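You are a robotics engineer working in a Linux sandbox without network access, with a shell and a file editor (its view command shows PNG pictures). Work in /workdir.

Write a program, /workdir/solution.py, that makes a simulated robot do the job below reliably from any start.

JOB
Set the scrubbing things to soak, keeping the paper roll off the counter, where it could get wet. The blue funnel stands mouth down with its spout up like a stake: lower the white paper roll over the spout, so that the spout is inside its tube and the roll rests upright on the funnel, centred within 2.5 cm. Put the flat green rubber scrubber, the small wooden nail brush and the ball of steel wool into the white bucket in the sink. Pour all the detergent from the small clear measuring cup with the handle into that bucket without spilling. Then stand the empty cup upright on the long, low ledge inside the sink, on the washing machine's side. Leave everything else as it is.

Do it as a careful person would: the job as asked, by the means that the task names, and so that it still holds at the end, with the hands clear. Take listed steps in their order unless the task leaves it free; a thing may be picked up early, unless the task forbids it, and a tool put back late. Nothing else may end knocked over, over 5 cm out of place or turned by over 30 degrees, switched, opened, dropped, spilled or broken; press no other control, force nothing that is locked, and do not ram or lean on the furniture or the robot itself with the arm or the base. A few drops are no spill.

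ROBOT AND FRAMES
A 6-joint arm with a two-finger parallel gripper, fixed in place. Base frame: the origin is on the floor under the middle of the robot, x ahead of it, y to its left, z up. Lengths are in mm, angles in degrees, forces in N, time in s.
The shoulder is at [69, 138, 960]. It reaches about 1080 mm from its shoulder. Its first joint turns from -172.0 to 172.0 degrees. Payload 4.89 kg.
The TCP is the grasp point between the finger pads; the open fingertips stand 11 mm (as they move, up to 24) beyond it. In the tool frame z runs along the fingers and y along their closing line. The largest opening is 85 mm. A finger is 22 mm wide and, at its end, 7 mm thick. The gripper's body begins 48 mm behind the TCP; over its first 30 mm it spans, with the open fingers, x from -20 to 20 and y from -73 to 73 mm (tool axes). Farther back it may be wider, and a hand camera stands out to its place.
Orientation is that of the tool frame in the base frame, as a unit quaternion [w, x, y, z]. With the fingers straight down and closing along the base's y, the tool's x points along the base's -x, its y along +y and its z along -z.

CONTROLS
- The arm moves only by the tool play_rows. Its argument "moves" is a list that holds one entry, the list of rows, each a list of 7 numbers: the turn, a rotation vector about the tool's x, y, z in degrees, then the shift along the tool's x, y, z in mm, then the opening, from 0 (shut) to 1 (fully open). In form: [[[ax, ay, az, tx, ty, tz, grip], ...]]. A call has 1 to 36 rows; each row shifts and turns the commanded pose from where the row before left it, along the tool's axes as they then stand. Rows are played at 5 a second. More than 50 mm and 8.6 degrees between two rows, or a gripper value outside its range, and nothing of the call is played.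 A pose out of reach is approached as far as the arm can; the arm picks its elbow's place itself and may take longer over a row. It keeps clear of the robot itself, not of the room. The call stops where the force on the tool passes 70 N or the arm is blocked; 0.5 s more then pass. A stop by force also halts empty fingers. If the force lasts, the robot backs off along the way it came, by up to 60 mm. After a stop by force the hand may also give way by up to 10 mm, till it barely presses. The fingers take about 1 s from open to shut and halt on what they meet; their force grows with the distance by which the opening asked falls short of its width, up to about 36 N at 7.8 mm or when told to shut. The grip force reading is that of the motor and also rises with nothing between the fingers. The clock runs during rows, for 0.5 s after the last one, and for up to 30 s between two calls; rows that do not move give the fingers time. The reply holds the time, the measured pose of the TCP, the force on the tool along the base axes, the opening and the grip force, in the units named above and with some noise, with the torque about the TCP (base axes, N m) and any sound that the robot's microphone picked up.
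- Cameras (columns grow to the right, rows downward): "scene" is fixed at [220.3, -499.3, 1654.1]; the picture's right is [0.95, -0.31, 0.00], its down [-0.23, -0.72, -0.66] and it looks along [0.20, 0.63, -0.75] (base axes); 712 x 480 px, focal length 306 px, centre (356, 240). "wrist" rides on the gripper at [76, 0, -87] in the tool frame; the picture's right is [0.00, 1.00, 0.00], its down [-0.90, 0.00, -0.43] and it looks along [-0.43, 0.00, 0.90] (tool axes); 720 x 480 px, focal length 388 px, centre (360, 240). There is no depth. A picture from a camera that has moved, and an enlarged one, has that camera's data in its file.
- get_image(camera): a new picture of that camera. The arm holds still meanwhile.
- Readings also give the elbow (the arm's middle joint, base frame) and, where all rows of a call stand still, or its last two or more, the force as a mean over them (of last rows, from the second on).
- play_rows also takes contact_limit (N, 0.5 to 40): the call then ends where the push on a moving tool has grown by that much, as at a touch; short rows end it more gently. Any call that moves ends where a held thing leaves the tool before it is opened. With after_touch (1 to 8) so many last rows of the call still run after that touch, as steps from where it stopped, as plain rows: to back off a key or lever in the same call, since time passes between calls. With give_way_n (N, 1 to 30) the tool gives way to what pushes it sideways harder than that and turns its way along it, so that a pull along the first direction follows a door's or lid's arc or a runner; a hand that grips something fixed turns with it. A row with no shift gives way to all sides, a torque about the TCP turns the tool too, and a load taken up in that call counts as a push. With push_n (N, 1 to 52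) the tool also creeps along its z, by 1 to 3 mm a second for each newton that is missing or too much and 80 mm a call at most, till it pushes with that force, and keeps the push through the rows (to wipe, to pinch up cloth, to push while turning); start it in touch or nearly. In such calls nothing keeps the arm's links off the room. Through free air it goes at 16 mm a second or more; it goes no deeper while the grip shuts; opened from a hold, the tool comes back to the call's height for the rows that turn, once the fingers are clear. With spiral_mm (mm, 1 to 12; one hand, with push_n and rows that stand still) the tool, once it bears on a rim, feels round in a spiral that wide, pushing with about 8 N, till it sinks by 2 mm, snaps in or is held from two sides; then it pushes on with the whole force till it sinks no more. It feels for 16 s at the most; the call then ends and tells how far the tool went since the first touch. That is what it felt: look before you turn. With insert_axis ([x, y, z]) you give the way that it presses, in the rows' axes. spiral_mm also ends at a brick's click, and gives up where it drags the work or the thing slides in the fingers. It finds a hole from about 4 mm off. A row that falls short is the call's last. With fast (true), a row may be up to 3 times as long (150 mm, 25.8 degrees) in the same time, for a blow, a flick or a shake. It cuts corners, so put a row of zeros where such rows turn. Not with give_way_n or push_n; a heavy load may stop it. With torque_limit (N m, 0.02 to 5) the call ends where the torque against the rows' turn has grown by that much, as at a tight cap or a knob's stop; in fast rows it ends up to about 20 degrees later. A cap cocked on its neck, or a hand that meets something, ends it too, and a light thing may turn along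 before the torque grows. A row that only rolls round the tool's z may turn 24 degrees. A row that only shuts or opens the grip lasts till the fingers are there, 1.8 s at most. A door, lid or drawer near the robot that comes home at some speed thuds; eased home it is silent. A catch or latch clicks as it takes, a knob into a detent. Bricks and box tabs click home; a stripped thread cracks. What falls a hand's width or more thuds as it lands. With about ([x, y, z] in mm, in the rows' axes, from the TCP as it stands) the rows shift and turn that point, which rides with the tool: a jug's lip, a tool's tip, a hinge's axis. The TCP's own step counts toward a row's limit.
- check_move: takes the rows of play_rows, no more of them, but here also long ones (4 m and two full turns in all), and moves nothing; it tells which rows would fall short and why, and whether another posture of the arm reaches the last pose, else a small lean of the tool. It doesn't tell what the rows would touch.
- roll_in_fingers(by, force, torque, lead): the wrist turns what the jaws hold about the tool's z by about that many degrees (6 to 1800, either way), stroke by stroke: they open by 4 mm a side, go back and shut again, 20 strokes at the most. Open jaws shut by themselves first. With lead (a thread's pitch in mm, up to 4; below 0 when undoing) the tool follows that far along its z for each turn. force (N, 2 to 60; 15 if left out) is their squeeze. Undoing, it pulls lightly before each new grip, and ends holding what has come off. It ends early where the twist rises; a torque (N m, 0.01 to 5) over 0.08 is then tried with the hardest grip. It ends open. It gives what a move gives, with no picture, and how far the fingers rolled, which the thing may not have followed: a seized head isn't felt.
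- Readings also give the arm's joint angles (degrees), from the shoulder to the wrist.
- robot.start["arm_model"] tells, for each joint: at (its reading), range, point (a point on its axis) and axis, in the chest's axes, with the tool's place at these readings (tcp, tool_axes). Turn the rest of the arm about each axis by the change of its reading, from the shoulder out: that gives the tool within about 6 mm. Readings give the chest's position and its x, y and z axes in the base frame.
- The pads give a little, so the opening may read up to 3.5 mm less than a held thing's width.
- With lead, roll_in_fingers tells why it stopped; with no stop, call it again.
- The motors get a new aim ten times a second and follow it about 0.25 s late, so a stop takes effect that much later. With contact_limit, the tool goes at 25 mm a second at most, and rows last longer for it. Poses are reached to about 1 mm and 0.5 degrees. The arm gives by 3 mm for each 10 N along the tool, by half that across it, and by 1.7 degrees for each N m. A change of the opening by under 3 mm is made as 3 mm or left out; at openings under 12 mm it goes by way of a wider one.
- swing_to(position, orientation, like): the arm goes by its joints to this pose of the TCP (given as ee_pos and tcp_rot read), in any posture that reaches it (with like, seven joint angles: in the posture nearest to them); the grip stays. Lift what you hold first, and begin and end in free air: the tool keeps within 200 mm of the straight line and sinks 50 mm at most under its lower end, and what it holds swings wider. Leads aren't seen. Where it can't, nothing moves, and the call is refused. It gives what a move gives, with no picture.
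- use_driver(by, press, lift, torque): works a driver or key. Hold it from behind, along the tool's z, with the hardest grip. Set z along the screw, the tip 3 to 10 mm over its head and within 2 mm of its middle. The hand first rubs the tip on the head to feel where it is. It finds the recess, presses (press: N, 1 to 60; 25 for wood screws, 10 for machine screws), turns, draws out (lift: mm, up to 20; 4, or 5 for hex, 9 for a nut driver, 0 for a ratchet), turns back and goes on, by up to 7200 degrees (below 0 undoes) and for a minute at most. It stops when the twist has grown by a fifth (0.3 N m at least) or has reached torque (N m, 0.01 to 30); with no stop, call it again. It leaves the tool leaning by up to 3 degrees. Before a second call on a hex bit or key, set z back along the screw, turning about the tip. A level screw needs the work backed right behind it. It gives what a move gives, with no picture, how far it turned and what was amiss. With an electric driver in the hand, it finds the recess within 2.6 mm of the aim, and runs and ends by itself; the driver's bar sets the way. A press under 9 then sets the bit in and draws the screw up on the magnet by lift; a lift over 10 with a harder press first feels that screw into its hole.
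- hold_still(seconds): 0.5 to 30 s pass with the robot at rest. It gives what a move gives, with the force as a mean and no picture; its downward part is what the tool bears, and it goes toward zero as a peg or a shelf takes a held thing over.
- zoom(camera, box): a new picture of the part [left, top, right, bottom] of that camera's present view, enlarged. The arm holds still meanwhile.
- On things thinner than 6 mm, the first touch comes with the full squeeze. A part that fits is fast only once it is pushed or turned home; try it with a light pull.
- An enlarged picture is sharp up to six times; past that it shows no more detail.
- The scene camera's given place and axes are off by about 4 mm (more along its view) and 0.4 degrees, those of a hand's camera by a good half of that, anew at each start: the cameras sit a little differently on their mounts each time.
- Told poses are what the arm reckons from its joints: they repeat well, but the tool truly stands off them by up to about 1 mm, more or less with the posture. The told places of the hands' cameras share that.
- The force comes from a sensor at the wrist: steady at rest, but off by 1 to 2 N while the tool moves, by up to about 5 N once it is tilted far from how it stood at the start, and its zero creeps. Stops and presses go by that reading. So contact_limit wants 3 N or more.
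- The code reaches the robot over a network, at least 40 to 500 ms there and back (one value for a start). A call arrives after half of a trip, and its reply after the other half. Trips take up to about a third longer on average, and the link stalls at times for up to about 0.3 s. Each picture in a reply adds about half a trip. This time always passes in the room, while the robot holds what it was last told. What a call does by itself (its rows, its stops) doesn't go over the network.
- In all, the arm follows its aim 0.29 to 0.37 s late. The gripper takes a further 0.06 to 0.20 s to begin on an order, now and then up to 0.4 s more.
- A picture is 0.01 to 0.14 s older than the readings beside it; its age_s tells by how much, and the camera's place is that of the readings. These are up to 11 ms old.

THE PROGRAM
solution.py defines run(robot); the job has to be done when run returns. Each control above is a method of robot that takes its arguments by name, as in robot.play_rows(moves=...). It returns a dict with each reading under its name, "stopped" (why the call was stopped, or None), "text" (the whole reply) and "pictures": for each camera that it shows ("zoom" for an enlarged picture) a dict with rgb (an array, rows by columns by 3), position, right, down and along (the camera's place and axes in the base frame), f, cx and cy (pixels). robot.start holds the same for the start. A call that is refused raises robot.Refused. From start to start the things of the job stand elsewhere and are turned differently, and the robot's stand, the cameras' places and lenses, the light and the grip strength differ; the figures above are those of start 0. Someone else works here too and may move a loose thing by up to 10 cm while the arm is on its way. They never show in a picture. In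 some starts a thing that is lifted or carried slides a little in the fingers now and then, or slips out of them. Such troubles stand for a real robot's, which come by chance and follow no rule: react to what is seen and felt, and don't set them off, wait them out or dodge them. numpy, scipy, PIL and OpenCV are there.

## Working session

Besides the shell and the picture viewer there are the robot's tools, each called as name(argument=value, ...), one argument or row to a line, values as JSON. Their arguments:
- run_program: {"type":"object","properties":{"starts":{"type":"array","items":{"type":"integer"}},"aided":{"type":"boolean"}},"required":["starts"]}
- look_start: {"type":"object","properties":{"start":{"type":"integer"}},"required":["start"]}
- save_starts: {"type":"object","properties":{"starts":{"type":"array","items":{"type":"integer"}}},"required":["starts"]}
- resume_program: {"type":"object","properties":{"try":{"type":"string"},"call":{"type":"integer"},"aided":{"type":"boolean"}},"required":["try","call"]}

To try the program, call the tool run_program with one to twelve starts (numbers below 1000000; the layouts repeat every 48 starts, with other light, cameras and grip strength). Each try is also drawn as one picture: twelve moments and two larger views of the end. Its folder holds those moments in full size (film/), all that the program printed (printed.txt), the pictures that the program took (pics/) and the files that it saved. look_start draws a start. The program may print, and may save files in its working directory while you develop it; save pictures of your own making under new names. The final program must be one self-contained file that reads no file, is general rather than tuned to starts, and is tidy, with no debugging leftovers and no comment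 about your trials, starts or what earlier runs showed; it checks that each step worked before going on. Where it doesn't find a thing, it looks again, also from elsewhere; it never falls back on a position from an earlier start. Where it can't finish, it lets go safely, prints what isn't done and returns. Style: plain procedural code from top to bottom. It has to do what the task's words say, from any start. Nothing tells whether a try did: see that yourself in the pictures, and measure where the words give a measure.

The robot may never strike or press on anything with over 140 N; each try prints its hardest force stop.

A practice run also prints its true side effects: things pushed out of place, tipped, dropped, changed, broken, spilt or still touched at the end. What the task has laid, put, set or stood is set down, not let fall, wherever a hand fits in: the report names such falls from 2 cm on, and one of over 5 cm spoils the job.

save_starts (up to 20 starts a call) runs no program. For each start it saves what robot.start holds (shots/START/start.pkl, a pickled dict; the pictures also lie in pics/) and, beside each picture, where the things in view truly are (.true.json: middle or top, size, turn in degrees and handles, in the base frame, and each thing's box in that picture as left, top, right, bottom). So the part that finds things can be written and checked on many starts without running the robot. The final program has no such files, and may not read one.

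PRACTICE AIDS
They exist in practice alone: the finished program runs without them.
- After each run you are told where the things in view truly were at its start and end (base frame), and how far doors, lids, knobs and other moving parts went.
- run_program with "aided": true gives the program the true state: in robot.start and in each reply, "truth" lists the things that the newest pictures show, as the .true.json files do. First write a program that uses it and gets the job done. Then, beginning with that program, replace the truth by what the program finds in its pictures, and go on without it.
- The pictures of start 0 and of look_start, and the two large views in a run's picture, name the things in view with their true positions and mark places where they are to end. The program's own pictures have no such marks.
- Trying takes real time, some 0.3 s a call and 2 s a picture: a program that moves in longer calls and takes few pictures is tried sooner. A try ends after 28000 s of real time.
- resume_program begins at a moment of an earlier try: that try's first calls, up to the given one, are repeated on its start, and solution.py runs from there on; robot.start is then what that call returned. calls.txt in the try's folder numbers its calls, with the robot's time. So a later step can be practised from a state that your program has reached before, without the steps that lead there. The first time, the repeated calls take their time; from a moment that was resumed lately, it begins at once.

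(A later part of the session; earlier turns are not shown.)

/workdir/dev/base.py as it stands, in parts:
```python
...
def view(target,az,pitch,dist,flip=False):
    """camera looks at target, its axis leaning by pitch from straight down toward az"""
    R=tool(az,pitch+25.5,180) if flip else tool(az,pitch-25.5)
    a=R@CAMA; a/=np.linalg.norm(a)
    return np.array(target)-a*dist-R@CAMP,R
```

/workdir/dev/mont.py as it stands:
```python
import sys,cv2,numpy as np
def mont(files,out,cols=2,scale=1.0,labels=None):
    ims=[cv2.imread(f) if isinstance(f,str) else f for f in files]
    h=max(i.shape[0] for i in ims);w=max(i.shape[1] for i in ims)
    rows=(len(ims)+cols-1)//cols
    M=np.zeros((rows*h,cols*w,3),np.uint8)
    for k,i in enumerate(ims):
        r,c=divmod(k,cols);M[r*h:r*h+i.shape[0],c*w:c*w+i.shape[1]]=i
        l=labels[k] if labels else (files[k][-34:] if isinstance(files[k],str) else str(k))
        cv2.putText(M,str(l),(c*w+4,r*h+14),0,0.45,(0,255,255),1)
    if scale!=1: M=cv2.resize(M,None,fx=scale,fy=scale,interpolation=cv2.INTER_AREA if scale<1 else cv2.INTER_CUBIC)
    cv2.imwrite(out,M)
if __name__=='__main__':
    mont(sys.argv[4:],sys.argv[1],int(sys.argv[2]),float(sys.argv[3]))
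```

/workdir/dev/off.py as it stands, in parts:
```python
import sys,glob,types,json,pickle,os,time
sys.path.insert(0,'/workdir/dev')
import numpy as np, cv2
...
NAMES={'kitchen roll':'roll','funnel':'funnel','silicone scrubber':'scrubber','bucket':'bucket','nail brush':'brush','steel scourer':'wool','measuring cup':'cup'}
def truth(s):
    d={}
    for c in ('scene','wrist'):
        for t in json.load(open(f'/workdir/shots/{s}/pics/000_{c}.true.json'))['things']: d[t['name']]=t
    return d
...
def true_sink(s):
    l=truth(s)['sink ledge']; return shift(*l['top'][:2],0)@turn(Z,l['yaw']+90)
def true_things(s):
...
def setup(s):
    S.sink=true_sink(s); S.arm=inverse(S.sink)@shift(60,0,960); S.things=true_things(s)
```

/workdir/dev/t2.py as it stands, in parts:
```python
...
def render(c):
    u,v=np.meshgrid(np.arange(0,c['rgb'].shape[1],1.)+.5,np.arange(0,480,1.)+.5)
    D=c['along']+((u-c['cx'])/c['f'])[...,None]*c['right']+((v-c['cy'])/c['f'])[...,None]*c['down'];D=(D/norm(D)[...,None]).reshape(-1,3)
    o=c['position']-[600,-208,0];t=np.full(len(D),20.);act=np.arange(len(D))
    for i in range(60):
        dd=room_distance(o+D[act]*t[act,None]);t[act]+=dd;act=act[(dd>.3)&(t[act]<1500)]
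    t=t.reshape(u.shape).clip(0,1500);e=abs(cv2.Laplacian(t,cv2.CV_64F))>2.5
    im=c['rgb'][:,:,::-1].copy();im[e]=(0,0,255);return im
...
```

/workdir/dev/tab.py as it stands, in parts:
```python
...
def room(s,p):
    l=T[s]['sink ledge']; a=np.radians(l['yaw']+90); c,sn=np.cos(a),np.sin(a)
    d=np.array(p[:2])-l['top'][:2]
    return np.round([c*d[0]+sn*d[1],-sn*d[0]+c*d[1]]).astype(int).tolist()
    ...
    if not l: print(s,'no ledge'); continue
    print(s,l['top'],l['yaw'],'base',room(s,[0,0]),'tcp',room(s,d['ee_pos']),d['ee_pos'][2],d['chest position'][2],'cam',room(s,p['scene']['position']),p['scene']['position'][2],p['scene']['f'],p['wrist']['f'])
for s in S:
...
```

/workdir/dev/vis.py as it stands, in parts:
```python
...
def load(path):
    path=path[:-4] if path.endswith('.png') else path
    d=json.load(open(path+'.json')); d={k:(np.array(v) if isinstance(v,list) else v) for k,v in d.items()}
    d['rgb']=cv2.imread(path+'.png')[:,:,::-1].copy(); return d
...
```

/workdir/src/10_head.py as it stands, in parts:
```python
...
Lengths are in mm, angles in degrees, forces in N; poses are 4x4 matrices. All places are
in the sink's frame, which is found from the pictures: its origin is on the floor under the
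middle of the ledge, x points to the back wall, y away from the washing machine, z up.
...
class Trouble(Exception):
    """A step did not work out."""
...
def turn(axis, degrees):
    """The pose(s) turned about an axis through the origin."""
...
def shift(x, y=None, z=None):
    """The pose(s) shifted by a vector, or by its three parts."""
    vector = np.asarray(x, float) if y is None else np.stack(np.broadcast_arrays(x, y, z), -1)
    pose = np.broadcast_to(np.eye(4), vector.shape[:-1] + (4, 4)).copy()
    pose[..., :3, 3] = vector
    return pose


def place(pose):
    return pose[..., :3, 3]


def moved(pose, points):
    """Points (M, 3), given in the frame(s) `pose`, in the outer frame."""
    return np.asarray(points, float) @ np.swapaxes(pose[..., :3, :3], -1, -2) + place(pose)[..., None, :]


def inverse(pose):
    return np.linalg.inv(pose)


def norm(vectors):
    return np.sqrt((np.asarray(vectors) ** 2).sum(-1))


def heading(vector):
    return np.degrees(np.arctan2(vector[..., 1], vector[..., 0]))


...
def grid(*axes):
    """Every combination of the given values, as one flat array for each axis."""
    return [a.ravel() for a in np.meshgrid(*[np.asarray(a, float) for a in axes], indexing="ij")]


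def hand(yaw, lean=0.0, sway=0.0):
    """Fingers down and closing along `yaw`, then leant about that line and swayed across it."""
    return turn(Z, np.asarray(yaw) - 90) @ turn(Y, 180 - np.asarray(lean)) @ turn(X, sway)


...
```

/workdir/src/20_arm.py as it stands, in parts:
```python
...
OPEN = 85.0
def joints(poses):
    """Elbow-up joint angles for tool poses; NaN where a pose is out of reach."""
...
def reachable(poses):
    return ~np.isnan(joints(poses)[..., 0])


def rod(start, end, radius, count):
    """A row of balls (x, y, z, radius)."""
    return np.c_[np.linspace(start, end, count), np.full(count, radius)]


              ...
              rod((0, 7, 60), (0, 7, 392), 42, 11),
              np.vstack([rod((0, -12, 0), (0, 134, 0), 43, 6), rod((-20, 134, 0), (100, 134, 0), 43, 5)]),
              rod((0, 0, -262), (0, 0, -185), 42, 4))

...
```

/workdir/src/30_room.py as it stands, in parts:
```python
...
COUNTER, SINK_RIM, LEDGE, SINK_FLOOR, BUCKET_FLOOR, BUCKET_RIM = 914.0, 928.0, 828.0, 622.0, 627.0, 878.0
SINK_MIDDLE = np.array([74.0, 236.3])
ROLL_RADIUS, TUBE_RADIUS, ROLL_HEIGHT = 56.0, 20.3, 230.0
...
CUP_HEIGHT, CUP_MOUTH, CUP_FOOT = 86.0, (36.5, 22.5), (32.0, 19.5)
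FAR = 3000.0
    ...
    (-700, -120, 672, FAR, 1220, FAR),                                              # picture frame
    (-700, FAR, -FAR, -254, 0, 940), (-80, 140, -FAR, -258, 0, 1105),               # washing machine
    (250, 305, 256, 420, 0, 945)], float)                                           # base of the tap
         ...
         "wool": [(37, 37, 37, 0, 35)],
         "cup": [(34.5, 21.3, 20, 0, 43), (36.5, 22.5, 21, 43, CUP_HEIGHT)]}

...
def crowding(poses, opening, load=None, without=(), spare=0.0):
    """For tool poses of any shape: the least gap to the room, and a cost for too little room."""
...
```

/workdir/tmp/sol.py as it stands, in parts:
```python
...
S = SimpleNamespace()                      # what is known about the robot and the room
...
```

View /workdir/tmp/m.png

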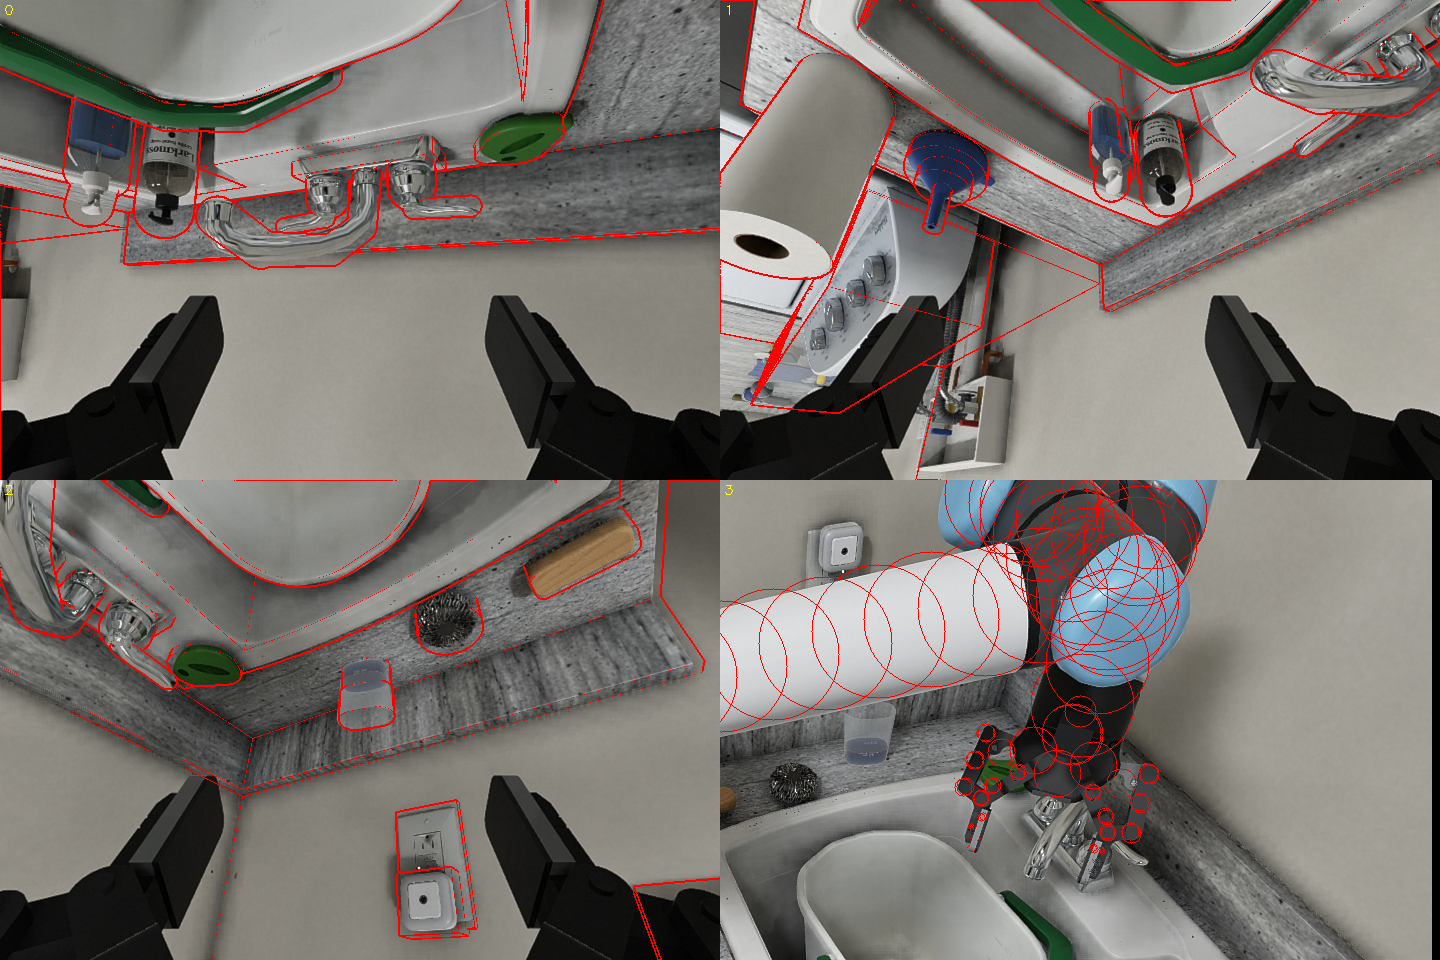

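```bash
cd /workdir/src; python3 - <<'E'
import re
s=open('20_arm.py').read()
s=s.replace("rod((0, -12, 0), (0, 134, 0), 43, 6), rod((-20, 134, 0), (100, 134, 0), 43, 5)","rod((0, -20, 0), (0, 134, 0), 43, 7), rod((-24, 134, 0), (100, 134, 0), 43, 5)").replace("rod((0, 0, -262), (0, 0, -185), 42, 4)","rod((0, 0, -268), (0, 0, -185), 42, 4)")
open('20_arm.py','w').write(s)
s=open('30_room.py').read()
s=s.replace("(-80, 140, -FAR, -258, 0, 1105)","(-80, FAR, -FAR, -258, 0, 1105)")
s=s.replace('''(36.5, 22.5, 21, 43, CUP_HEIGHT)]}''','''(36.5, 22.5, 21, 43, CUP_HEIGHT)],
         "unseen": [(320, 90, 10, 0, ROLL_HEIGHT)]}          # where the roll may be until it is found''')
open('30_room.py','w').write(s)
E
cat > 40_move.py <<'E'
# ---------------------------------------------------------------- moving

BRISK, CAREFUL, GENTLE = (45.0, 8.0), (28.0, 6.0), (12.0, 4.0)      # mm and degrees for each row
HUBS = np.array(list(product((-40, -170), (240, 80, 400), (1080, 1180, 1290))), float)


def note(reply):
    """Keep the readings of a reply."""
    w, x, y, z = reply["tcp_rot"]
    pose = shift(reply["ee_pos"])
    pose[:3, :3] = Rotation.from_quat([x, y, z, w]).as_matrix()
    S.pose = inverse(S.sink) @ pose
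    S.width, S.force = reply["gripper_width"], np.array(reply["force"])
    return reply


def between(start, end, shares, laps=0):
    """Poses on the straight way. The turn about the vertical, with `laps` full turns added,
    is kept apart from the rest, so that a held thing which is upright at both ends stays so."""
    shares = np.asarray(shares, float)
    _, _, z, w = Rotation.from_matrix(end[:3, :3] @ start[:3, :3].T).as_quat(canonical=True)
    yaw = 2 * np.degrees(np.arctan2(z, w))
    rest = Rotation.from_matrix((turn(Z, -yaw) @ end)[:3, :3] @ start[:3, :3].T).as_rotvec()
    poses = turn(Z, (yaw + 360 * laps) * shares) @ turn(rest, np.degrees(shares)) @ start
    poses[:, :3, 3] = place(start) + shares[:, None] * (place(end) - place(start))
    return poses


def steps(path):
    """The shift and the turn from each pose of a path to the next, in the tool's own axes."""
    relative = inverse(path[:-1]) @ path[1:]
    return place(relative), np.degrees(Rotation.from_matrix(relative[:, :3, :3]).as_rotvec())


def leg(start, end, laps=0):
    """The straight way as a path of closely spaced poses."""
    shifts, turns = steps(between(start, end, np.linspace(0, 1, 9), laps))
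    count = int(max(norm(shifts).sum() / 12, norm(turns).sum() / 4)) + 2
    return between(start, end, np.linspace(0, 1, count), laps)


def timed(path, pace):
    """Poses along a path, one for each row, that start and stop softly."""
    shifts, turns = steps(path)
    work = np.r_[0, np.cumsum(np.maximum(norm(shifts) / pace[0], norm(turns) / pace[1]) + 1e-6)]
    for count in range(2, 1000):
        speed = np.minimum(np.minimum(np.arange(count) + 1, count - np.arange(count)) / 3, 1)
        if speed.sum() >= work[-1]:
            break
    index = np.interp(np.cumsum(speed) / speed.sum() * work[-1], work, np.arange(len(path)))
    whole = np.minimum(index.astype(int), len(path) - 2)
    return np.array([between(path[i], path[i + 1], [share])[0] for i, share in zip(whole, index - whole)])


def play(poses, **options):
    """One call that takes the tool through these poses."""
    shifts, turns = steps(np.concatenate([S.pose[None], poses]))
    rows = np.c_[turns, shifts, np.full(len(poses), S.opening / OPEN)]
    return note(S.robot.play_rows(moves=[rows.tolist()], **options))


def follow(paths, pace):
    """Play paths one after the other, in as few calls as they fit into."""
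    calls = [[]]
    for path in paths:
        pieces = min(len(timed(path, pace)) // 30 + 1, len(path) - 1)
        cuts = np.linspace(0, len(path) - 1, pieces + 1).round().astype(int)
        for a, b in zip(cuts, cuts[1:]):
            poses = list(timed(path[a:b + 1], pace))
            if len(calls[-1]) + len(poses) > 35:
                calls.append([])
            calls[-1] += poses
    for poses in calls:
        reply = play(np.array(poses + poses[-1:]))
        if reply["stopped"] or norm(place(S.pose) - place(poses[-1])) > 12:
            raise Trouble("a move was cut short: %s" % (reply["stopped"] or "the arm did not get there"))


def glide(goal, pace=CAREFUL):
    """Move straight to a pose."""
    follow([leg(S.pose, goal)], pace)


def feel(goal, limit=4.0, step=4.0):
    """Move slowly and straight to a pose, or until something is touched. True at a touch."""
    while True:
        count = int(norm(place(goal) - place(S.pose)) / step) + 1
        if play(between(S.pose, goal, np.arange(1, count + 1) / count)[:36], contact_limit=limit)["stopped"]:
            return True
        if count <= 36:
            return False


def set_opening(opening):
    S.opening = float(np.clip(opening, 0, OPEN))
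    note(S.robot.play_rows(moves=[[[0, 0, 0, 0, 0, 0, S.opening / OPEN]]]))
    return S.width


def pause(seconds):
    return note(S.robot.hold_still(seconds=seconds))


def unbroken(paths):
    """Whether the arm can follow each path (..., N, 4, 4) without a jump of a joint."""
    with np.errstate(invalid="ignore"):
        return (abs(np.diff(joints(paths), axis=-2)) < 60).all((-1, -2))


def route(start, goal, opening, load=None, without=()):
    """A short way with room around it, as a list of paths; None if there is none."""
    p, q = place(start), place(goal)
    corners = [(p, q)] + [(np.r_[p[:2], max(p[2], z)], np.r_[q[:2], max(q[2], z)]) for z in (1050, 1130, 1220, 1300)]
    corners += [(p + a * (hub - p), q + b * (hub - q)) for hub in HUBS for a, b in product((0, 0.4, 1), repeat=2) if a or b]
    corners.sort(key=lambda c: norm(c[0] - p) + norm(c[1] - c[0]) + norm(q - c[1]))
    spin = np.nan_to_num(joints(goal)[5] - joints(start)[5])
    laps = min((0, 1, -1), key=lambda n: abs(np.unwrap(
        heading(between(start, goal, np.linspace(0, 1, 40), n)[:, :3, 1]), period=360)[[0, -1]] @ [-1, 1] + spin))
    end_gap, end_cost = crowding(np.array([start, goal]), opening, load, without, spare=15)
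    end_gap, end_cost = end_gap[np.isfinite(end_cost)].min(initial=FAR), end_cost[np.isfinite(end_cost)].max(initial=0)
    best, best_cost = None, np.inf
    for a, b in corners:
        stops = [start, shift(a - p) @ start, shift(b - q) @ goal, goal]
        paths = [leg(stops[0], stops[1]), leg(stops[1], stops[2], laps), leg(stops[2], stops[3])]
        way = np.concatenate(paths)
        if not unbroken(way[reachable(way).argmax() if reachable(way)[:6].any() else 0:]):
            continue
        gap, cost = crowding(way[reachable(way)], opening, load, without, spare=15)
        if gap.min() >= min(8, end_gap - 1) and cost.max() + 0.01 * len(way) < best_cost:
            best, best_cost = [path for path in paths if norm((path[-1] - path[0]).ravel()) > 0.01], cost.max() + 0.01 * len(way)
            if cost.max() <= end_cost + 0.05:
                break
    return best


def travel(goal, pace=BRISK):
    """Move to a pose by a way that is clear of the room."""
    paths = route(S.pose, goal, max(S.width, S.opening), S.load)
    if paths is None:
        raise Trouble("no clear way")
    if paths:
        follow(paths, pace)


E
cat > 50_see.py <<'E'
# ---------------------------------------------------------------- seeing

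def camera(picture, on_wrist):
    """A picture with its colour cast taken out and its camera's pose in the sink's frame."""
    pose = shift(picture["position"])
    pose[:3, :3] = Rotation.from_matrix(np.array([picture[k] for k in ("right", "down", "along")]).T).as_matrix()
    rgb = picture["rgb"].astype(np.float32)
    sample = rgb[::4, ::4].reshape(-1, 3) + 1
    greyish = sample[(sample.min(1) > 40) & (sample.max(1) < 250) & (sample.max(1) < 1.45 * sample.min(1))]
    if len(greyish) > 200:
        rgb /= np.median(greyish / greyish.mean(1, keepdims=True), 0)
    return SimpleNamespace(pose=inverse(S.sink) @ pose @ (S.lens if on_wrist else np.eye(4)), on_wrist=on_wrist,
                           f=picture["f"], centre=np.array([picture["cx"], picture["cy"]]), rgb=rgb,
                           light=np.log(rgb.mean(2) + 15))


def slopes(camera_pose, points):
    """Where points appear for a focal length of one: right and down from the camera's axis."""
    local = moved(inverse(camera_pose), points)
    return local[..., :2] / np.maximum(local[..., 2:], 1e-3)


def project(cam, points):
    return cam.centre + cam.f * slopes(cam.pose, points)


def behind_fingers(slope):
    return (slope[..., 1] > 0.11) & (abs(slope[..., 0]) > 0.3)


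def in_view(cam, points):
    pixels = project(cam, points)
    inside = ((pixels > 2) & (pixels < np.array(cam.rgb.shape[1::-1]) - 2)).all(-1)
    return inside & ~(cam.on_wrist & behind_fingers(slopes(cam.pose, points)))


def sample(image, pixels):
    return map_coordinates(image, [pixels[..., 1] - 0.5, pixels[..., 0] - 0.5], order=1, mode="nearest")


def snap(name="wrist", around=None):
    """A new picture; with `around` (points), enlarged to the part that shows them."""
    if around is not None:
        whole = S.cameras[name]
        size = np.array(whole.rgb.shape[1::-1])
        pixels = whole.centre + whole.f * slopes(S.pose @ S.mount if whole.on_wrist else whole.pose, around)
        half = size / 2 * np.clip((np.ptp(pixels, axis=0) / size).max(), 1 / 5, 1)
        middle = np.clip((pixels.min(0) + pixels.max(0)) / 2, half, size - half)
        if half[0] < 0.45 * size[0]:
            box = np.r_[middle - half, middle + half].round().astype(int).tolist()
            return camera(S.robot.zoom(camera=name, box=box)["pictures"]["zoom"], name == "wrist")
    return camera(S.robot.get_image(camera=name)["pictures"][name], name == "wrist")


def top_view(cam, z, low, high, step):
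    """The picture laid flat on the level z: colours, places, and which of them are in view."""
    xs, ys = np.arange(low[0], high[0], step), np.arange(low[1], high[1], step)
    points = np.stack(np.broadcast_arrays(xs[:, None], ys[None, :], z), -1)
    pixels = (project(cam, points) - 0.5).clip(-1e4, 1e4).astype(np.float32)
    pixels_per_step = step * cam.f / norm(points.mean((0, 1)) - place(cam.pose))
    smooth = cv2.GaussianBlur(cam.rgb, (0, 0), max(0.4 * pixels_per_step, 0.5))
    flat = cv2.remap(smooth, pixels[..., 0], pixels[..., 1], cv2.INTER_LINEAR, borderMode=cv2.BORDER_REPLICATE)
    return flat, points, in_view(cam, points)


def edge_normals(cam, points, tangents, outward):
    """For points on edges: their pixels and the directions square to the edges in the picture."""
    pixels = project(cam, points)
    normals = (project(cam, points + 0.01 * tangents) - pixels)[:, ::-1] * [1, -1]
    normals *= np.where(((project(cam, points + 0.01 * outward) - pixels) * normals).sum(1) < 0, -1, 1)[:, None]
    return pixels, normals / np.maximum(norm(normals), 1e-12)[:, None]


def fit_edges(cam, image, model, spread, reaches, least_step, masked=True):
    """Fit a model to the steps of `image`. model(x) gives edge points, their tangents and the
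    directions in which the image rises across them; x starts at zero and is expected within
    `spread`. Returns x and the share of the points in view that lie on such a step."""
    x = np.zeros(len(spread))
    for reach in reaches:                                    # mm to either side of the edge
        points, tangents, rising = model(x)
        pixels, normals = edge_normals(cam, points, tangents, rising)
        scale = cam.f / norm(points.mean(0) - place(cam.pose))
        blur = max(0.7, 0.1 * reach * scale)
        offsets = np.arange(-reach * scale, reach * scale + 0.1, blur / 3)
        probes = pixels[:, None] + offsets[:, None] * normals[:, None]
        smooth = gaussian_filter(image, blur)
        rise = sample(smooth, probes + blur * normals[:, None]) - sample(smooth, probes - blur * normals[:, None])
        targets = probes[np.arange(len(points)), rise.argmax(1)]
        seen = in_view(cam, points) | (not masked)
        found = seen & (rise.max(1) > least_step)

        def misses(v):
            return ((project(cam, model(v)[0]) - targets) * normals).sum(1) / blur

        x = least_squares(lambda v: np.r_[misses(v)[found], v / spread], x, loss="cauchy", x_scale=spread).x
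    return x, (found & (abs(misses(x)) < 2)).sum() / max(seen.sum(), 0.3 * len(seen))


def nudge(x):
    """The pose that shifts by x[0], x[1] and turns by x[2] about the vertical."""
    return shift(x[0], x[1], 0) @ turn(Z, x[2])


def placed(pose, points, *directions):
    return (moved(pose, points), *[d @ pose[:3, :3].T for d in directions])


def finger_edges():
    """The outline of the open finger pads as the wrist camera sees it, in the tool's frame."""
    lines = [((9.8, 43.3, 9.7), (9.8, 48.4, 9.7), Z), ((6.8, 41.8, 9.7), (-5.8, 41.8, 9.7), -Y),
             ((-9.8, 42.1, 4.7), (-9.8, 42.1, -23.5), -Y), ((9.8, 49.9, 8.2), (9.8, 49.9, 3.7), Y),
             ((-9.8, 42.5, -26.5), (-9.8, 44.8, -26.5), -Z)]
    rows = [np.array([point, np.subtract(b, a), out]) * [1, side, 1]
            for a, b, out in lines for side in (1, -1) for point in np.linspace(a, b, 6)]
    return np.swapaxes(rows, 0, 1)


def calibrate(cam):
    """Correct the wrist camera's place on its mount by where the open fingers appear."""
    edges = placed(inverse(cam.pose) @ S.pose, *finger_edges())
    own = SimpleNamespace(**{**vars(cam), "pose": np.eye(4)})
    pixels, normals = edge_normals(own, *edges)
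    offsets = np.stack(grid(np.arange(-7, 7.1, 0.4), np.arange(-7, 7.1, 0.4), np.arange(-9, 9.1, 1.5)), 1)
    pixels = project(own, edges[0] + offsets[:, None])
    rise = sample(cam.light, pixels + 1.5 * normals) - sample(cam.light, pixels - 1.5 * normals)
    rough = shift(offsets[rise.clip(-0.3, 0.5).sum(1).argmax()])

    def error(x):
        return rough @ shift(x[:3]) @ turn(X, x[3]) @ turn(Y, x[4]) @ turn(Z, x[5])

    x, share = fit_edges(own, cam.light, lambda x: placed(error(x), *edges), np.repeat([3, 0.2], 3), (1.2, 0.7), 0.08, False)
    if share > 0.6:
        S.lens, cam.pose = S.lens @ inverse(error(x)), cam.pose @ inverse(error(x))
    S.mount = inverse(S.pose) @ cam.pose
    return share > 0.6


def sink_edges():
    """Edges of the sink's white rim: points, tangents and the directions toward the rim."""
    rows = []
    for x in np.linspace(-190, 330, 36):
        half, slope = 311.5 - 0.0004 * (x - SINK_MIDDLE[0]) ** 2, -0.0008 * (x - SINK_MIDDLE[0])
        rows += [[(x, SINK_MIDDLE[1] + s * half, 926), (1, s * slope, 0), -s * Y] for s in (1, -1) if x < 230 or s < 0]
    for y in np.linspace(0, 470, 24):
        rows += [[(-205.3 - 0.0095 * y, y, 926), Y, X], [(-165 - 0.0055 * y, y, 926), Y, -X], [(353, y, 926), Y, -X]]
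    return np.swapaxes(np.array(rows, float), 0, 1)


def move_sink(correction, cams):
    """Take the sink to stand at `correction` in the frame used so far."""
    back = inverse(correction)
    S.sink, S.arm, S.pose = S.sink @ correction, back @ S.arm, back @ S.pose
    for cam in cams:
        cam.pose = back @ cam.pose


def search_sink(cams):
    """Find the sink anywhere before the robot by the outline of its rim."""
    step, field = 5.0, 0
    for cam in cams:
        flat, points, seen = top_view(cam, 926, place(S.arm)[:2] - 1400, place(S.arm)[:2] + 1400, step)
        slope = np.stack(np.gradient(gaussian_filter(np.log(flat.mean(2) + 15), 1.0)), -1)
        field = field + slope / (norm(slope)[..., None] + 0.03) * cv2.erode(seen.astype(np.uint8), np.ones((5, 5)))[..., None]
    best, edges = (-np.inf, None), sink_edges()
    for yaw in np.arange(-180, 180, 2.0):
        rim, _, inward = placed(turn(Z, yaw), *edges)
        middle = moved(turn(Z, yaw), [[620, -240, 0]])[0] + place(S.arm)
        corner = ((middle[:2] - points[0, 0, :2]) / step).astype(int) - 60
        cells = (rim[:, :2] / step).round().astype(int) + corner
        if cells.min() < 0 or cells.max() + 120 > len(points):
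            continue
        score = sum(field[i:i + 120, j:j + 120] @ d[:2] for (i, j), d in zip(cells, inward))
        i, j = np.unravel_index(score.argmax(), score.shape)
        if score[i, j] > best[0]:
            best = score[i, j], nudge([*(points[0, 0, :2] + step * (corner + [i, j])), yaw])
    move_sink(best[1], cams)
    return best[0] / len(edges[0])


def refine_sink(cam):
    edges = sink_edges()
    x, share = fit_edges(cam, cam.light, lambda x: placed(nudge(x), *edges), np.array([10, 10, 2.0]), (14, 7, 4), 0.03)
    if share > 0.45:
        move_sink(nudge(x), [cam, S.cameras["scene"]])
    return share


def view_poses(points, eyes):
    """Tool poses that put the wrist camera at one of `eyes` and show `points`, the best first."""
    yaw, lean, sway = grid(np.arange(0, 360, 15), np.arange(-60, 21, 10), (-20, 0, 20))
    turns, eyes = hand(yaw, lean, sway), np.asarray(eyes, float)
    slope = slopes(shift(eyes[:, None] - place(turns @ S.mount)) @ turns @ S.mount, points)
    missed = 1 - ((abs(slope) < [0.85, 0.56]).all(-1) & ~behind_fingers(abs(slope) * [1.1, 0] + slope * [0, 1] + [0, 0.02])).mean(-1)
    poses = shift(eyes[:, None] - place(turns @ S.mount)) @ turns
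    way = abs(joints(poses) - np.nan_to_num(joints(S.pose))).max(-1)
    cost = np.nan_to_num(10 * missed + way / 200 + 0.4 * np.arange(len(eyes))[:, None], nan=np.inf).ravel()
    order = np.argsort(cost)[:400]
    poses = poses.reshape(-1, 4, 4)[order]
    gap, crowded = crowding(poses, OPEN, spare=20)
    return poses[[i for i in np.argsort(cost[order] + crowded) if gap[i] > 15]]


def look_at(points, eyes, enlarged=False):
    """Bring the wrist camera to where it shows `points` and take a picture."""
    for pose in view_poses(points, eyes)[:8]:
        paths = route(S.pose, pose, OPEN)
        if paths is not None:
            if paths:
                follow(paths, BRISK)
            return snap(around=points if enlarged else None)
    raise Trouble("no place to look from")


def patch(low, high, z):
    return np.stack(grid(np.linspace(low[0], high[0], 5), np.linspace(low[1], high[1], 5), [z]), 1)


def get_bearings(robot):
    """Calibrate the wrist camera and find the sink."""
    start = robot.start
    S.robot, S.sink, S.lens, S.opening, S.load = robot, np.eye(4), np.eye(4), OPEN, None
    S.arm = shift(start["chest position"] + np.array(start["arm_model"]["point"][0]) @ np.array(start["chest axes"]))
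    S.arm[:3, :3] = np.array(start["chest axes"]).T
    S.things = {"unseen": shift(60, -150, COUNTER)}
    note(start)
    S.cameras = {name: camera(start["pictures"][name], name == "wrist") for name in ("scene", "wrist")}
    calibrate(S.cameras["wrist"])
    return search_sink(list(S.cameras.values()))


E
cd ../dev; cat > t3.py <<'E'
from off import *
g,Xs=pickle.load(open('/workdir/tmp/calib.pkl','rb'))
for s in range(36):
    t=time.time();sc=get_bearings(SimpleNamespace(start=start(s)))
    e=inverse(true_sink(s))@S.sink;o=f'{s} {sc:.2f} {place(e)[:2]} {heading(e[:3,0]):.1f}'
    sh=refine_sink(S.cameras['wrist']);e=inverse(true_sink(s))@S.sink
    print(o,f'-> {sh:.2f} {place(e)[:2]} {heading(e[:3,0]):.2f}',place(S.lens)-Xs[s][:3],f'{time.time()-t:.1f}s')
E
python3 t3.py
```

```text
0 1.24 [-0.2 -2.1] 0.0 -> 0.96 [-1.3 -1.9] -0.09 [-0.2  0.   0. ] 0.9s
1 1.23 [-0.1 -2.1] 0.0 -> 0.95 [-3.2  0.5] -0.06 [0.  0.1 0.1] 0.8s
2 1.23 [ 0.  -7.2] 0.0 -> 0.99 [-3.1  0.5] -0.07 [ 0.1  0.3 -0. ] 0.8s
3 1.21 [0.1 3. ] 0.0 -> 0.97 [ 0.5 -0.4] 0.08 [0.  0.2 0. ] 0.8s
4 1.00 [4.1 0.2] -1.0 -> 0.95 [ 1.1 -0.2] 0.30 [-0.  -0.3  0.1] 0.8s
5 1.24 [4.1 0. ] 1.0 -> 1.00 [-2.1  2.5] 0.01 [-0.   0.7 -0.2] 0.8s
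6 1.23 [ 5.  -7.1] 0.0 -> 0.96 [-1.5 -0.3] -0.02 [-0.3  0.1 -0. ] 0.8s
7 1.25 [-0.1 -2. ] 0.0 -> 0.97 [ 0.7 -0.9] 0.01 [ 0.2  0.2 -0.1] 0.8s
8 1.31 [-0.2 -7. ] 0.0 -> 0.90 [ 0.4 -2.6] -0.01 [0.  0.2 0. ] 0.8s
9 1.16 [7.  3.9] 1.0 -> 0.99 [-2.8 -0.6] 0.00 [-0.  0.  0.] 0.8s
10 1.37 [4.3 0.1] 1.0 -> 0.99 [-2.   0.3] -0.12 [-0.1  0.2 -0.1] 0.8s
11 1.03 [-9.8 -8.5] -1.0 -> 0.97 [-3.2 -1.8] -0.18 [ 0.4  0.1 -0.1] 0.8s
12 1.39 [-2.8  5.5] -1.0 -> 0.99 [ 0.7 -0.1] 0.04 [-0.1  0.2  0. ] 0.8s
13 1.27 [0.1 2.9] 0.0 -> 0.99 [-1.  -2.7] -0.13 [ 0.  -0.   0.1] 0.8s
14 1.03 [ 5.  -7.1] 0.0 -> 1.00 [-1.6  1.2] -0.00 [-0.1  0.1 -0. ] 0.8s
15 0.87 [-6.3 -3.6] -1.0 -> 1.00 [-4.1  2.8] -0.14 [ 0.2  0.3 -0.1] 0.8s
16 1.39 [ 0.3 -2.2] 0.0 -> 1.00 [ 0.4 -3. ] -0.07 [-0.   0.1  0.1] 0.8s
17 0.84 [ 1.4 -4.2] 1.0 -> 1.00 [-3.1 -3. ] -0.07 [0.4 0.3 0. ] 0.8s
18 1.31 [-2.1 -0.6] -1.0 -> 0.80 [1.3 0.6] -0.19 [ 0.   0.3 -0. ] 0.8s
19 1.09 [ 4.9 -7. ] 0.0 -> 0.95 [ 1.2 -1.5] -0.03 [-0.1 -0.1  0.1] 0.8s
20 1.33 [ 5.  -2.2] 0.0 -> 0.92 [-1.   0.7] 0.07 [ 0.2  0.3 -0. ] 0.8s
21 1.20 [ 4.9 -0.9] 1.0 -> 0.97 [ 1.8 -2. ] -0.13 [ 0.1  0.2 -0. ] 0.8s
22 1.05 [-3.5 -0.7] -1.0 -> 0.86 [-11.5   4.4] -0.26 [ 0.1  1.  -0.3] 0.8s
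23 1.16 [ 0.1 -7. ] 0.0 -> 0.97 [-1.2  0.4] -0.10 [0.1 0.2 0. ] 0.7s
24 1.20 [1.5 2.8] -1.0 -> 0.94 [ 0.8 -2.3] 0.02 [-0.1 -0.1  0.1] 0.8s
25 1.30 [-2.9 -1.2] -1.0 -> 0.94 [-0.1 -2.8] -0.04 [ 0.1  0.7 -0. ] 0.7s
26 1.21 [0.1 2.8] -1.0 -> 1.00 [0.5 2.4] 0.23 [-0.3  0.1  0.1] 0.7s
27 0.83 [3.5 0.7] 1.0 -> 0.97 [-1.1  1.9] 0.33 [-0.1  0.3  0. ] 0.7s
28 1.13 [ 5.3 -2. ] 0.0 -> 1.00 [-1. -2.] -0.01 [-0.2  0.2  0. ] 0.8s
29 1.00 [-9.2  6.5] -1.0 -> 0.91 [-11.7  10.9] -0.19 [-0.3  2.6 -0.6] 0.7s
30 1.04 [-6.4 -3.4] -1.0 -> 0.79 [0.6 0.5] -0.06 [-0.   0.2 -0. ] 0.8s
31 1.17 [ 0.1 -2. ] 0.0 -> 0.99 [-4.5  0.5] -0.15 [ 0.2 -0.1 -0.1] 0.8s
32 1.17 [0. 3.] 0.0 -> 1.00 [ 0.5 -1.4] 0.01 [0.3 0.1 0.1] 0.7s
33 0.87 [0.8 3.5] 1.0 -> 1.00 [-8.1  9.5] -0.08 [-0.2  1.8 -0.4] 0.8s
34 1.27 [-0.2  3. ] 0.0 -> 0.96 [0.9 0.7] 0.04 [ 0.  0. -0.] 0.8s
35 1.26 [5.1 3.1] 0.0 -> 1.00 [-2.6  0.2] 0.02 [ 0.2  0.2 -0. ] 0.8s
```

```bash
cd /workdir/src; python3 - <<'E'
s=open('50_see.py').read()
s=s.replace('''        x = least_squares(lambda v: np.r_[misses(v)[found], v / spread], x, loss="cauchy", x_scale=spread).x
''','''        def residuals(v):                                    # stray edges count less the farther off they are
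            miss = misses(v)[found]
            return np.r_[np.sign(miss) * np.sqrt(np.log1p(miss ** 2)), v / spread]

        x = least_squares(residuals, x, x_scale=spread).x
''').replace("np.repeat([3, 0.2], 3)","np.repeat([3, 0.12], 3)")
open('50_see.py','w').write(s)
E
cd ../dev; python3 t3.py | awk '{print}' | sed -n '5,6p;16p;23p;30p;32p;34p'
cat > mk.sh <<'E'
#!/bin/bash
# build solution.py from the parts, with an optional test ending
cd /workdir; cat src/[0-9]*.py $1 > solution.py; python3 -m py_compile solution.py && wc -l solution.py
E
chmod +x mk.sh; cat > x_survey.py <<'E'
def run(robot):
    import pickle
    out={}
    get_bearings(robot); refine_sink(S.cameras['wrist'])
    def keep(name,cam): out[name]=dict(pose=S.sink@cam.pose,f=cam.f,centre=cam.centre,rgb=cam.rgb.clip(0,255).astype(np.uint8),tcp=S.sink@S.pose,sink=S.sink)
    cam=look_at(patch((-240,-215),(370,-20),930),[(x,y,z) for z in(1450,1400) for x,y in((0,-60),(-80,-40),(-150,0))]); calibrate(cam); a=refine_sink(cam); keep('A',cam)
    cam=look_at(patch((-240,450),(370,685),930),[(x,y,z) for z in(1380,1320) for x,y in((40,520),(-40,480),(-120,440))]); calibrate(cam); b=refine_sink(cam); keep('B',cam)
    K=inverse(S.sink); T={t['name']:t for t in TRUTH[tuple(robot.start['ee_pos'])]}
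    for n in ('nail brush','steel scourer','measuring cup','silicone scrubber'):
        c=moved(K,[T[n]['centre']])[0]
        try:
            cam=look_at(patch(c[:2]-70,c[:2]+70,950),[c*[1,1,0]+[0,dy,z] for dy in(0,-30,-70) for z in(1200,1260)],True); keep(n,cam)
        except Trouble as e: print(n,e)
    cam=look_at(patch((-140,100),(220,500),880),[(x,290,z) for z in(1300,1350) for x in(30,-60)]); refine_sink(cam); keep('C',cam)
    for n,z0,zs in (('kitchen roll',1144,(1400,1440)),('funnel',914,(1300,1380,1430))):
        c=moved(K,[T[n]['centre']])[0]
        try:
            cam=look_at(patch(c[:2]-85,c[:2]+85,z0),[c*[1,1,0]+[dx,dy,z] for dx,dy in((0,0),(-40,50),(-80,110)) for z in zs],True); keep(n,cam)
        except Trouble as e: print(n,e)
    pickle.dump(out,open('views.pkl','wb'))
E
python3 - <<'E'
import sys; sys.path.insert(0,'/workdir/dev')
from off import *
T={tuple(start(s)['ee_pos']):[dict(name=t['name'],centre=t['centre']) for t in truth(s).values() if t['name'] in NAMES] for s in range(36)}
open('/workdir/dev/x_survey.py','a').write('TRUTH='+repr(T)+'\n')
E
./mk.sh dev/x_survey.py
```

```text
4 1.00 [4.1 0.2] -1.0 -> 0.95 [0.7 0.5] 0.28 [-0.  -0.1  0.1] 0.9s
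5 1.23 [4.1 0. ] 1.0 -> 1.00 [1.5 1.7] 0.19 [-0.5  0.  -0.1] 0.8s
15 0.87 [-2.7 -7.1] -1.0 -> 0.98 [-3.4  2.6] -0.09 [ 0.2  0.2 -0.1] 0.8s
22 1.16 [-3.5 -0.7] -1.0 -> 1.00 [-5.9  3.3] 0.04 [-0.2  0.  -0. ] 0.8s
29 0.98 [1.4 2.9] 1.0 -> 0.98 [-1.5 -0.1] -0.09 [-0.4 -0.9  0.1] 0.9s
31 1.16 [ 0.1 -2. ] 0.0 -> 0.99 [-5.1  0.3] -0.14 [ 0.2  0.1 -0.1] 0.8s
33 0.94 [7.9 3.5] 1.0 -> 1.00 [-0.6  5.1] 0.19 [-0.1 -0.   0. ] 0.8s
664 solution.py
```

run_program(
  starts=[9,22],
)

```text
start 9: the program ran to its end; ended at 35 s after 18 calls; force stops 0; side effects: none; picture: runs/009_start9/film.png
truly, at the start (base frame, mm): kitchen roll middle [47.0, -682.0, 1029.0], turned -50.0 degrees; funnel middle [189.0, -865.0, 976.0], turned -44.0 degrees; silicone scrubber middle [834.0, -559.0, 935.0], turned -135.0 degrees; bucket middle [504.0, -532.0, 751.0], turned -129.0 degrees; nail brush middle [590.0, -121.0, 931.0], turned 46.0 degrees; steel scourer middle [642.0, -191.0, 931.0], turned -58.0 degrees; measuring cup middle [853.0, -442.0, 957.0], turned -88.0 degrees; sink ledge top [277.0, -713.0, 828.0], turned -135.0 degrees
truly, at the end (base frame, mm): kitchen roll middle [47.0, -682.0, 1029.0], turned -50.0 degrees; funnel middle [189.0, -865.0, 976.0], turned -44.0 degrees; silicone scrubber middle [834.0, -559.0, 935.0], turned -135.0 degrees; bucket middle [504.0, -532.0, 751.0], turned -129.0 degrees; nail brush middle [590.0, -121.0, 931.0], turned 46.0 degrees; steel scourer middle [642.0, -191.0, 931.0], turned -58.0 degrees; measuring cup middle [853.0, -442.0, 957.0], turned -88.0 degrees; sink ledge top [277.0, -713.0, 828.0], turned -135.0 degrees; soil level dial middle [19.0, -944.0, 1024.0], turned to 76.0 degrees (shut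 0.0, open 114.0); hand soap pump middle [381.0, -826.0, 976.0], slid to -0.0 (shut 0.0, open 9.0); wash temperature dial middle [-57.0, -1020.0, 1024.0], turned to 76.0 degrees (shut 0.0, open 114.0); castile soap pump middle [455.0, -855.0, 980.0], slid to -0.0 (shut 0.0, open 9.0); hand soap bottle middle [380.0, -829.0, 894.0], turned -131.0 degrees; castile soap bottle middle [458.0, -859.0, 897.0], turned -135.0 degrees; bucket handle middle [418.0, -638.0, 886.0], turned to -0.0 degrees (shut 0.0, open 164.0)
truly, parts that move: hand soap pump slides from 0 (shut) to 9 (open) mm: -0 at the start, -0 to -0 on the way, -0 at the end; swivel spout turns from -35 (shut) to 60 (open) degrees: 35.5 at the start, 35.5 to 35.5 on the way, 35.5 at the end; hot tap handle turns from 0 (shut) to 80 (open) degrees: 0 at the start, 0 to 0 on the way, 0 at the end; cold tap handle turns from 0 (shut) to 80 (open) degrees: 0 at the start, 0 to 0 on the way, 0 at the end; bucket handle turns from 0 (shut) to 164 (open) degrees: -0 at the start, -0 to -0 on the way, -0 at the end; castile soap pump slides from 0 (shut) to 9 (open) mm: -0 at the start, -0 to -0 on the way, -0 at the end; soil level dial turns from 0 (shut) to 114 (open) degrees: 76 at the start, 76 to 76 on the way, 76 at the end; wash temperature dial turns from 0 (shut) to 114 (open) degrees: 76 at the start, 76 to 76 on the way, 76 at the end

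start 22: the program ran to its end; ended at 42 s after 19 calls; force stops 0; side effects: none; picture: runs/009_start22/film.png
truly, at the start (base frame, mm): kitchen roll middle [640.0, 104.0, 1029.0], turned 147.0 degrees; funnel middle [861.0, 340.0, 976.0], turned -58.0 degrees; silicone scrubber middle [452.0, 869.0, 935.0], turned -45.0 degrees; bucket middle [426.0, 539.0, 751.0], turned -39.0 degrees; nail brush middle [28.0, 649.0, 931.0], turned 37.0 degrees; steel scourer middle [155.0, 711.0, 931.0], turned -27.0 degrees; measuring cup middle [200.0, 830.0, 957.0], turned -126.0 degrees; sink ledge top [607.0, 313.0, 828.0], turned -45.0 degrees
truly, at the end (base frame, mm): kitchen roll middle [640.0, 104.0, 1029.0], turned 147.0 degrees; funnel middle [861.0, 340.0, 976.0], turned -58.0 degrees; silicone scrubber middle [452.0, 869.0, 935.0], turned -45.0 degrees; bucket middle [426.0, 539.0, 751.0], turned -39.0 degrees; nail brush middle [28.0, 649.0, 931.0], turned 37.0 degrees; steel scourer middle [155.0, 711.0, 931.0], turned -27.0 degrees; measuring cup middle [200.0, 830.0, 957.0], turned -126.0 degrees; sink ledge top [607.0, 313.0, 828.0], turned -45.0 degrees; hand soap pump middle [721.0, 417.0, 976.0], slid to -0.0 (shut 0.0, open 9.0); soil level dial middle [838.0, 55.0, 1024.0], turned to 76.0 degrees (shut 0.0, open 114.0); castile soap pump middle [748.0, 491.0, 980.0], slid to -0.0 (shut 0.0, open 9.0); hand soap bottle middle [724.0, 416.0, 894.0], turned -41.0 degrees; castile soap bottle middle [753.0, 493.0, 897.0], turned -45.0 degrees; wash temperature dial middle [914.0, -22.0, 1024.0], turned to 76.0 degrees (shut 0.0, open 114.0)
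truly, parts that move: hand soap pump slides from 0 (shut) to 9 (open) mm: -0 at the start, -0 to -0 on the way, -0 at the end; castile soap pump slides from 0 (shut) to 9 (open) mm: -0 at the start, -0 to -0 on the way, -0 at the end; swivel spout turns from -35 (shut) to 60 (open) degrees: 35.5 at the start, 35.5 to 35.5 on the way, 35.5 at the end; bucket handle turns from 0 (shut) to 164 (open) degrees: -0 at the start, -0 to -0 on the way, -0 at the end; hot tap handle turns from 0 (shut) to 80 (open) degrees: 0 at the start, 0 to 0 on the way, 0 at the end; cold tap handle turns from 0 (shut) to 80 (open) degrees: 0 at the start, 0 to 0 on the way, 0 at the end; soil level dial turns from 0 (shut) to 114 (open) degrees: 76 at the start, 76 to 76 on the way, 76 at the end; wash temperature dial turns from 0 (shut) to 114 (open) degrees: 76 at the start, 76 to 76 on the way, 76 at the end
```

```bash
cd /workdir
python3 - <<'E'
import pickle,sys; sys.path.insert(0,'dev')
from mont import *
v=pickle.load(open('runs/009_start9/views.pkl','rb'))
mont([c['rgb'][:,:,::-1] for c in v.values()],'tmp/m.png',3,0.7,list(v))
E
```

```text
(no output)
```

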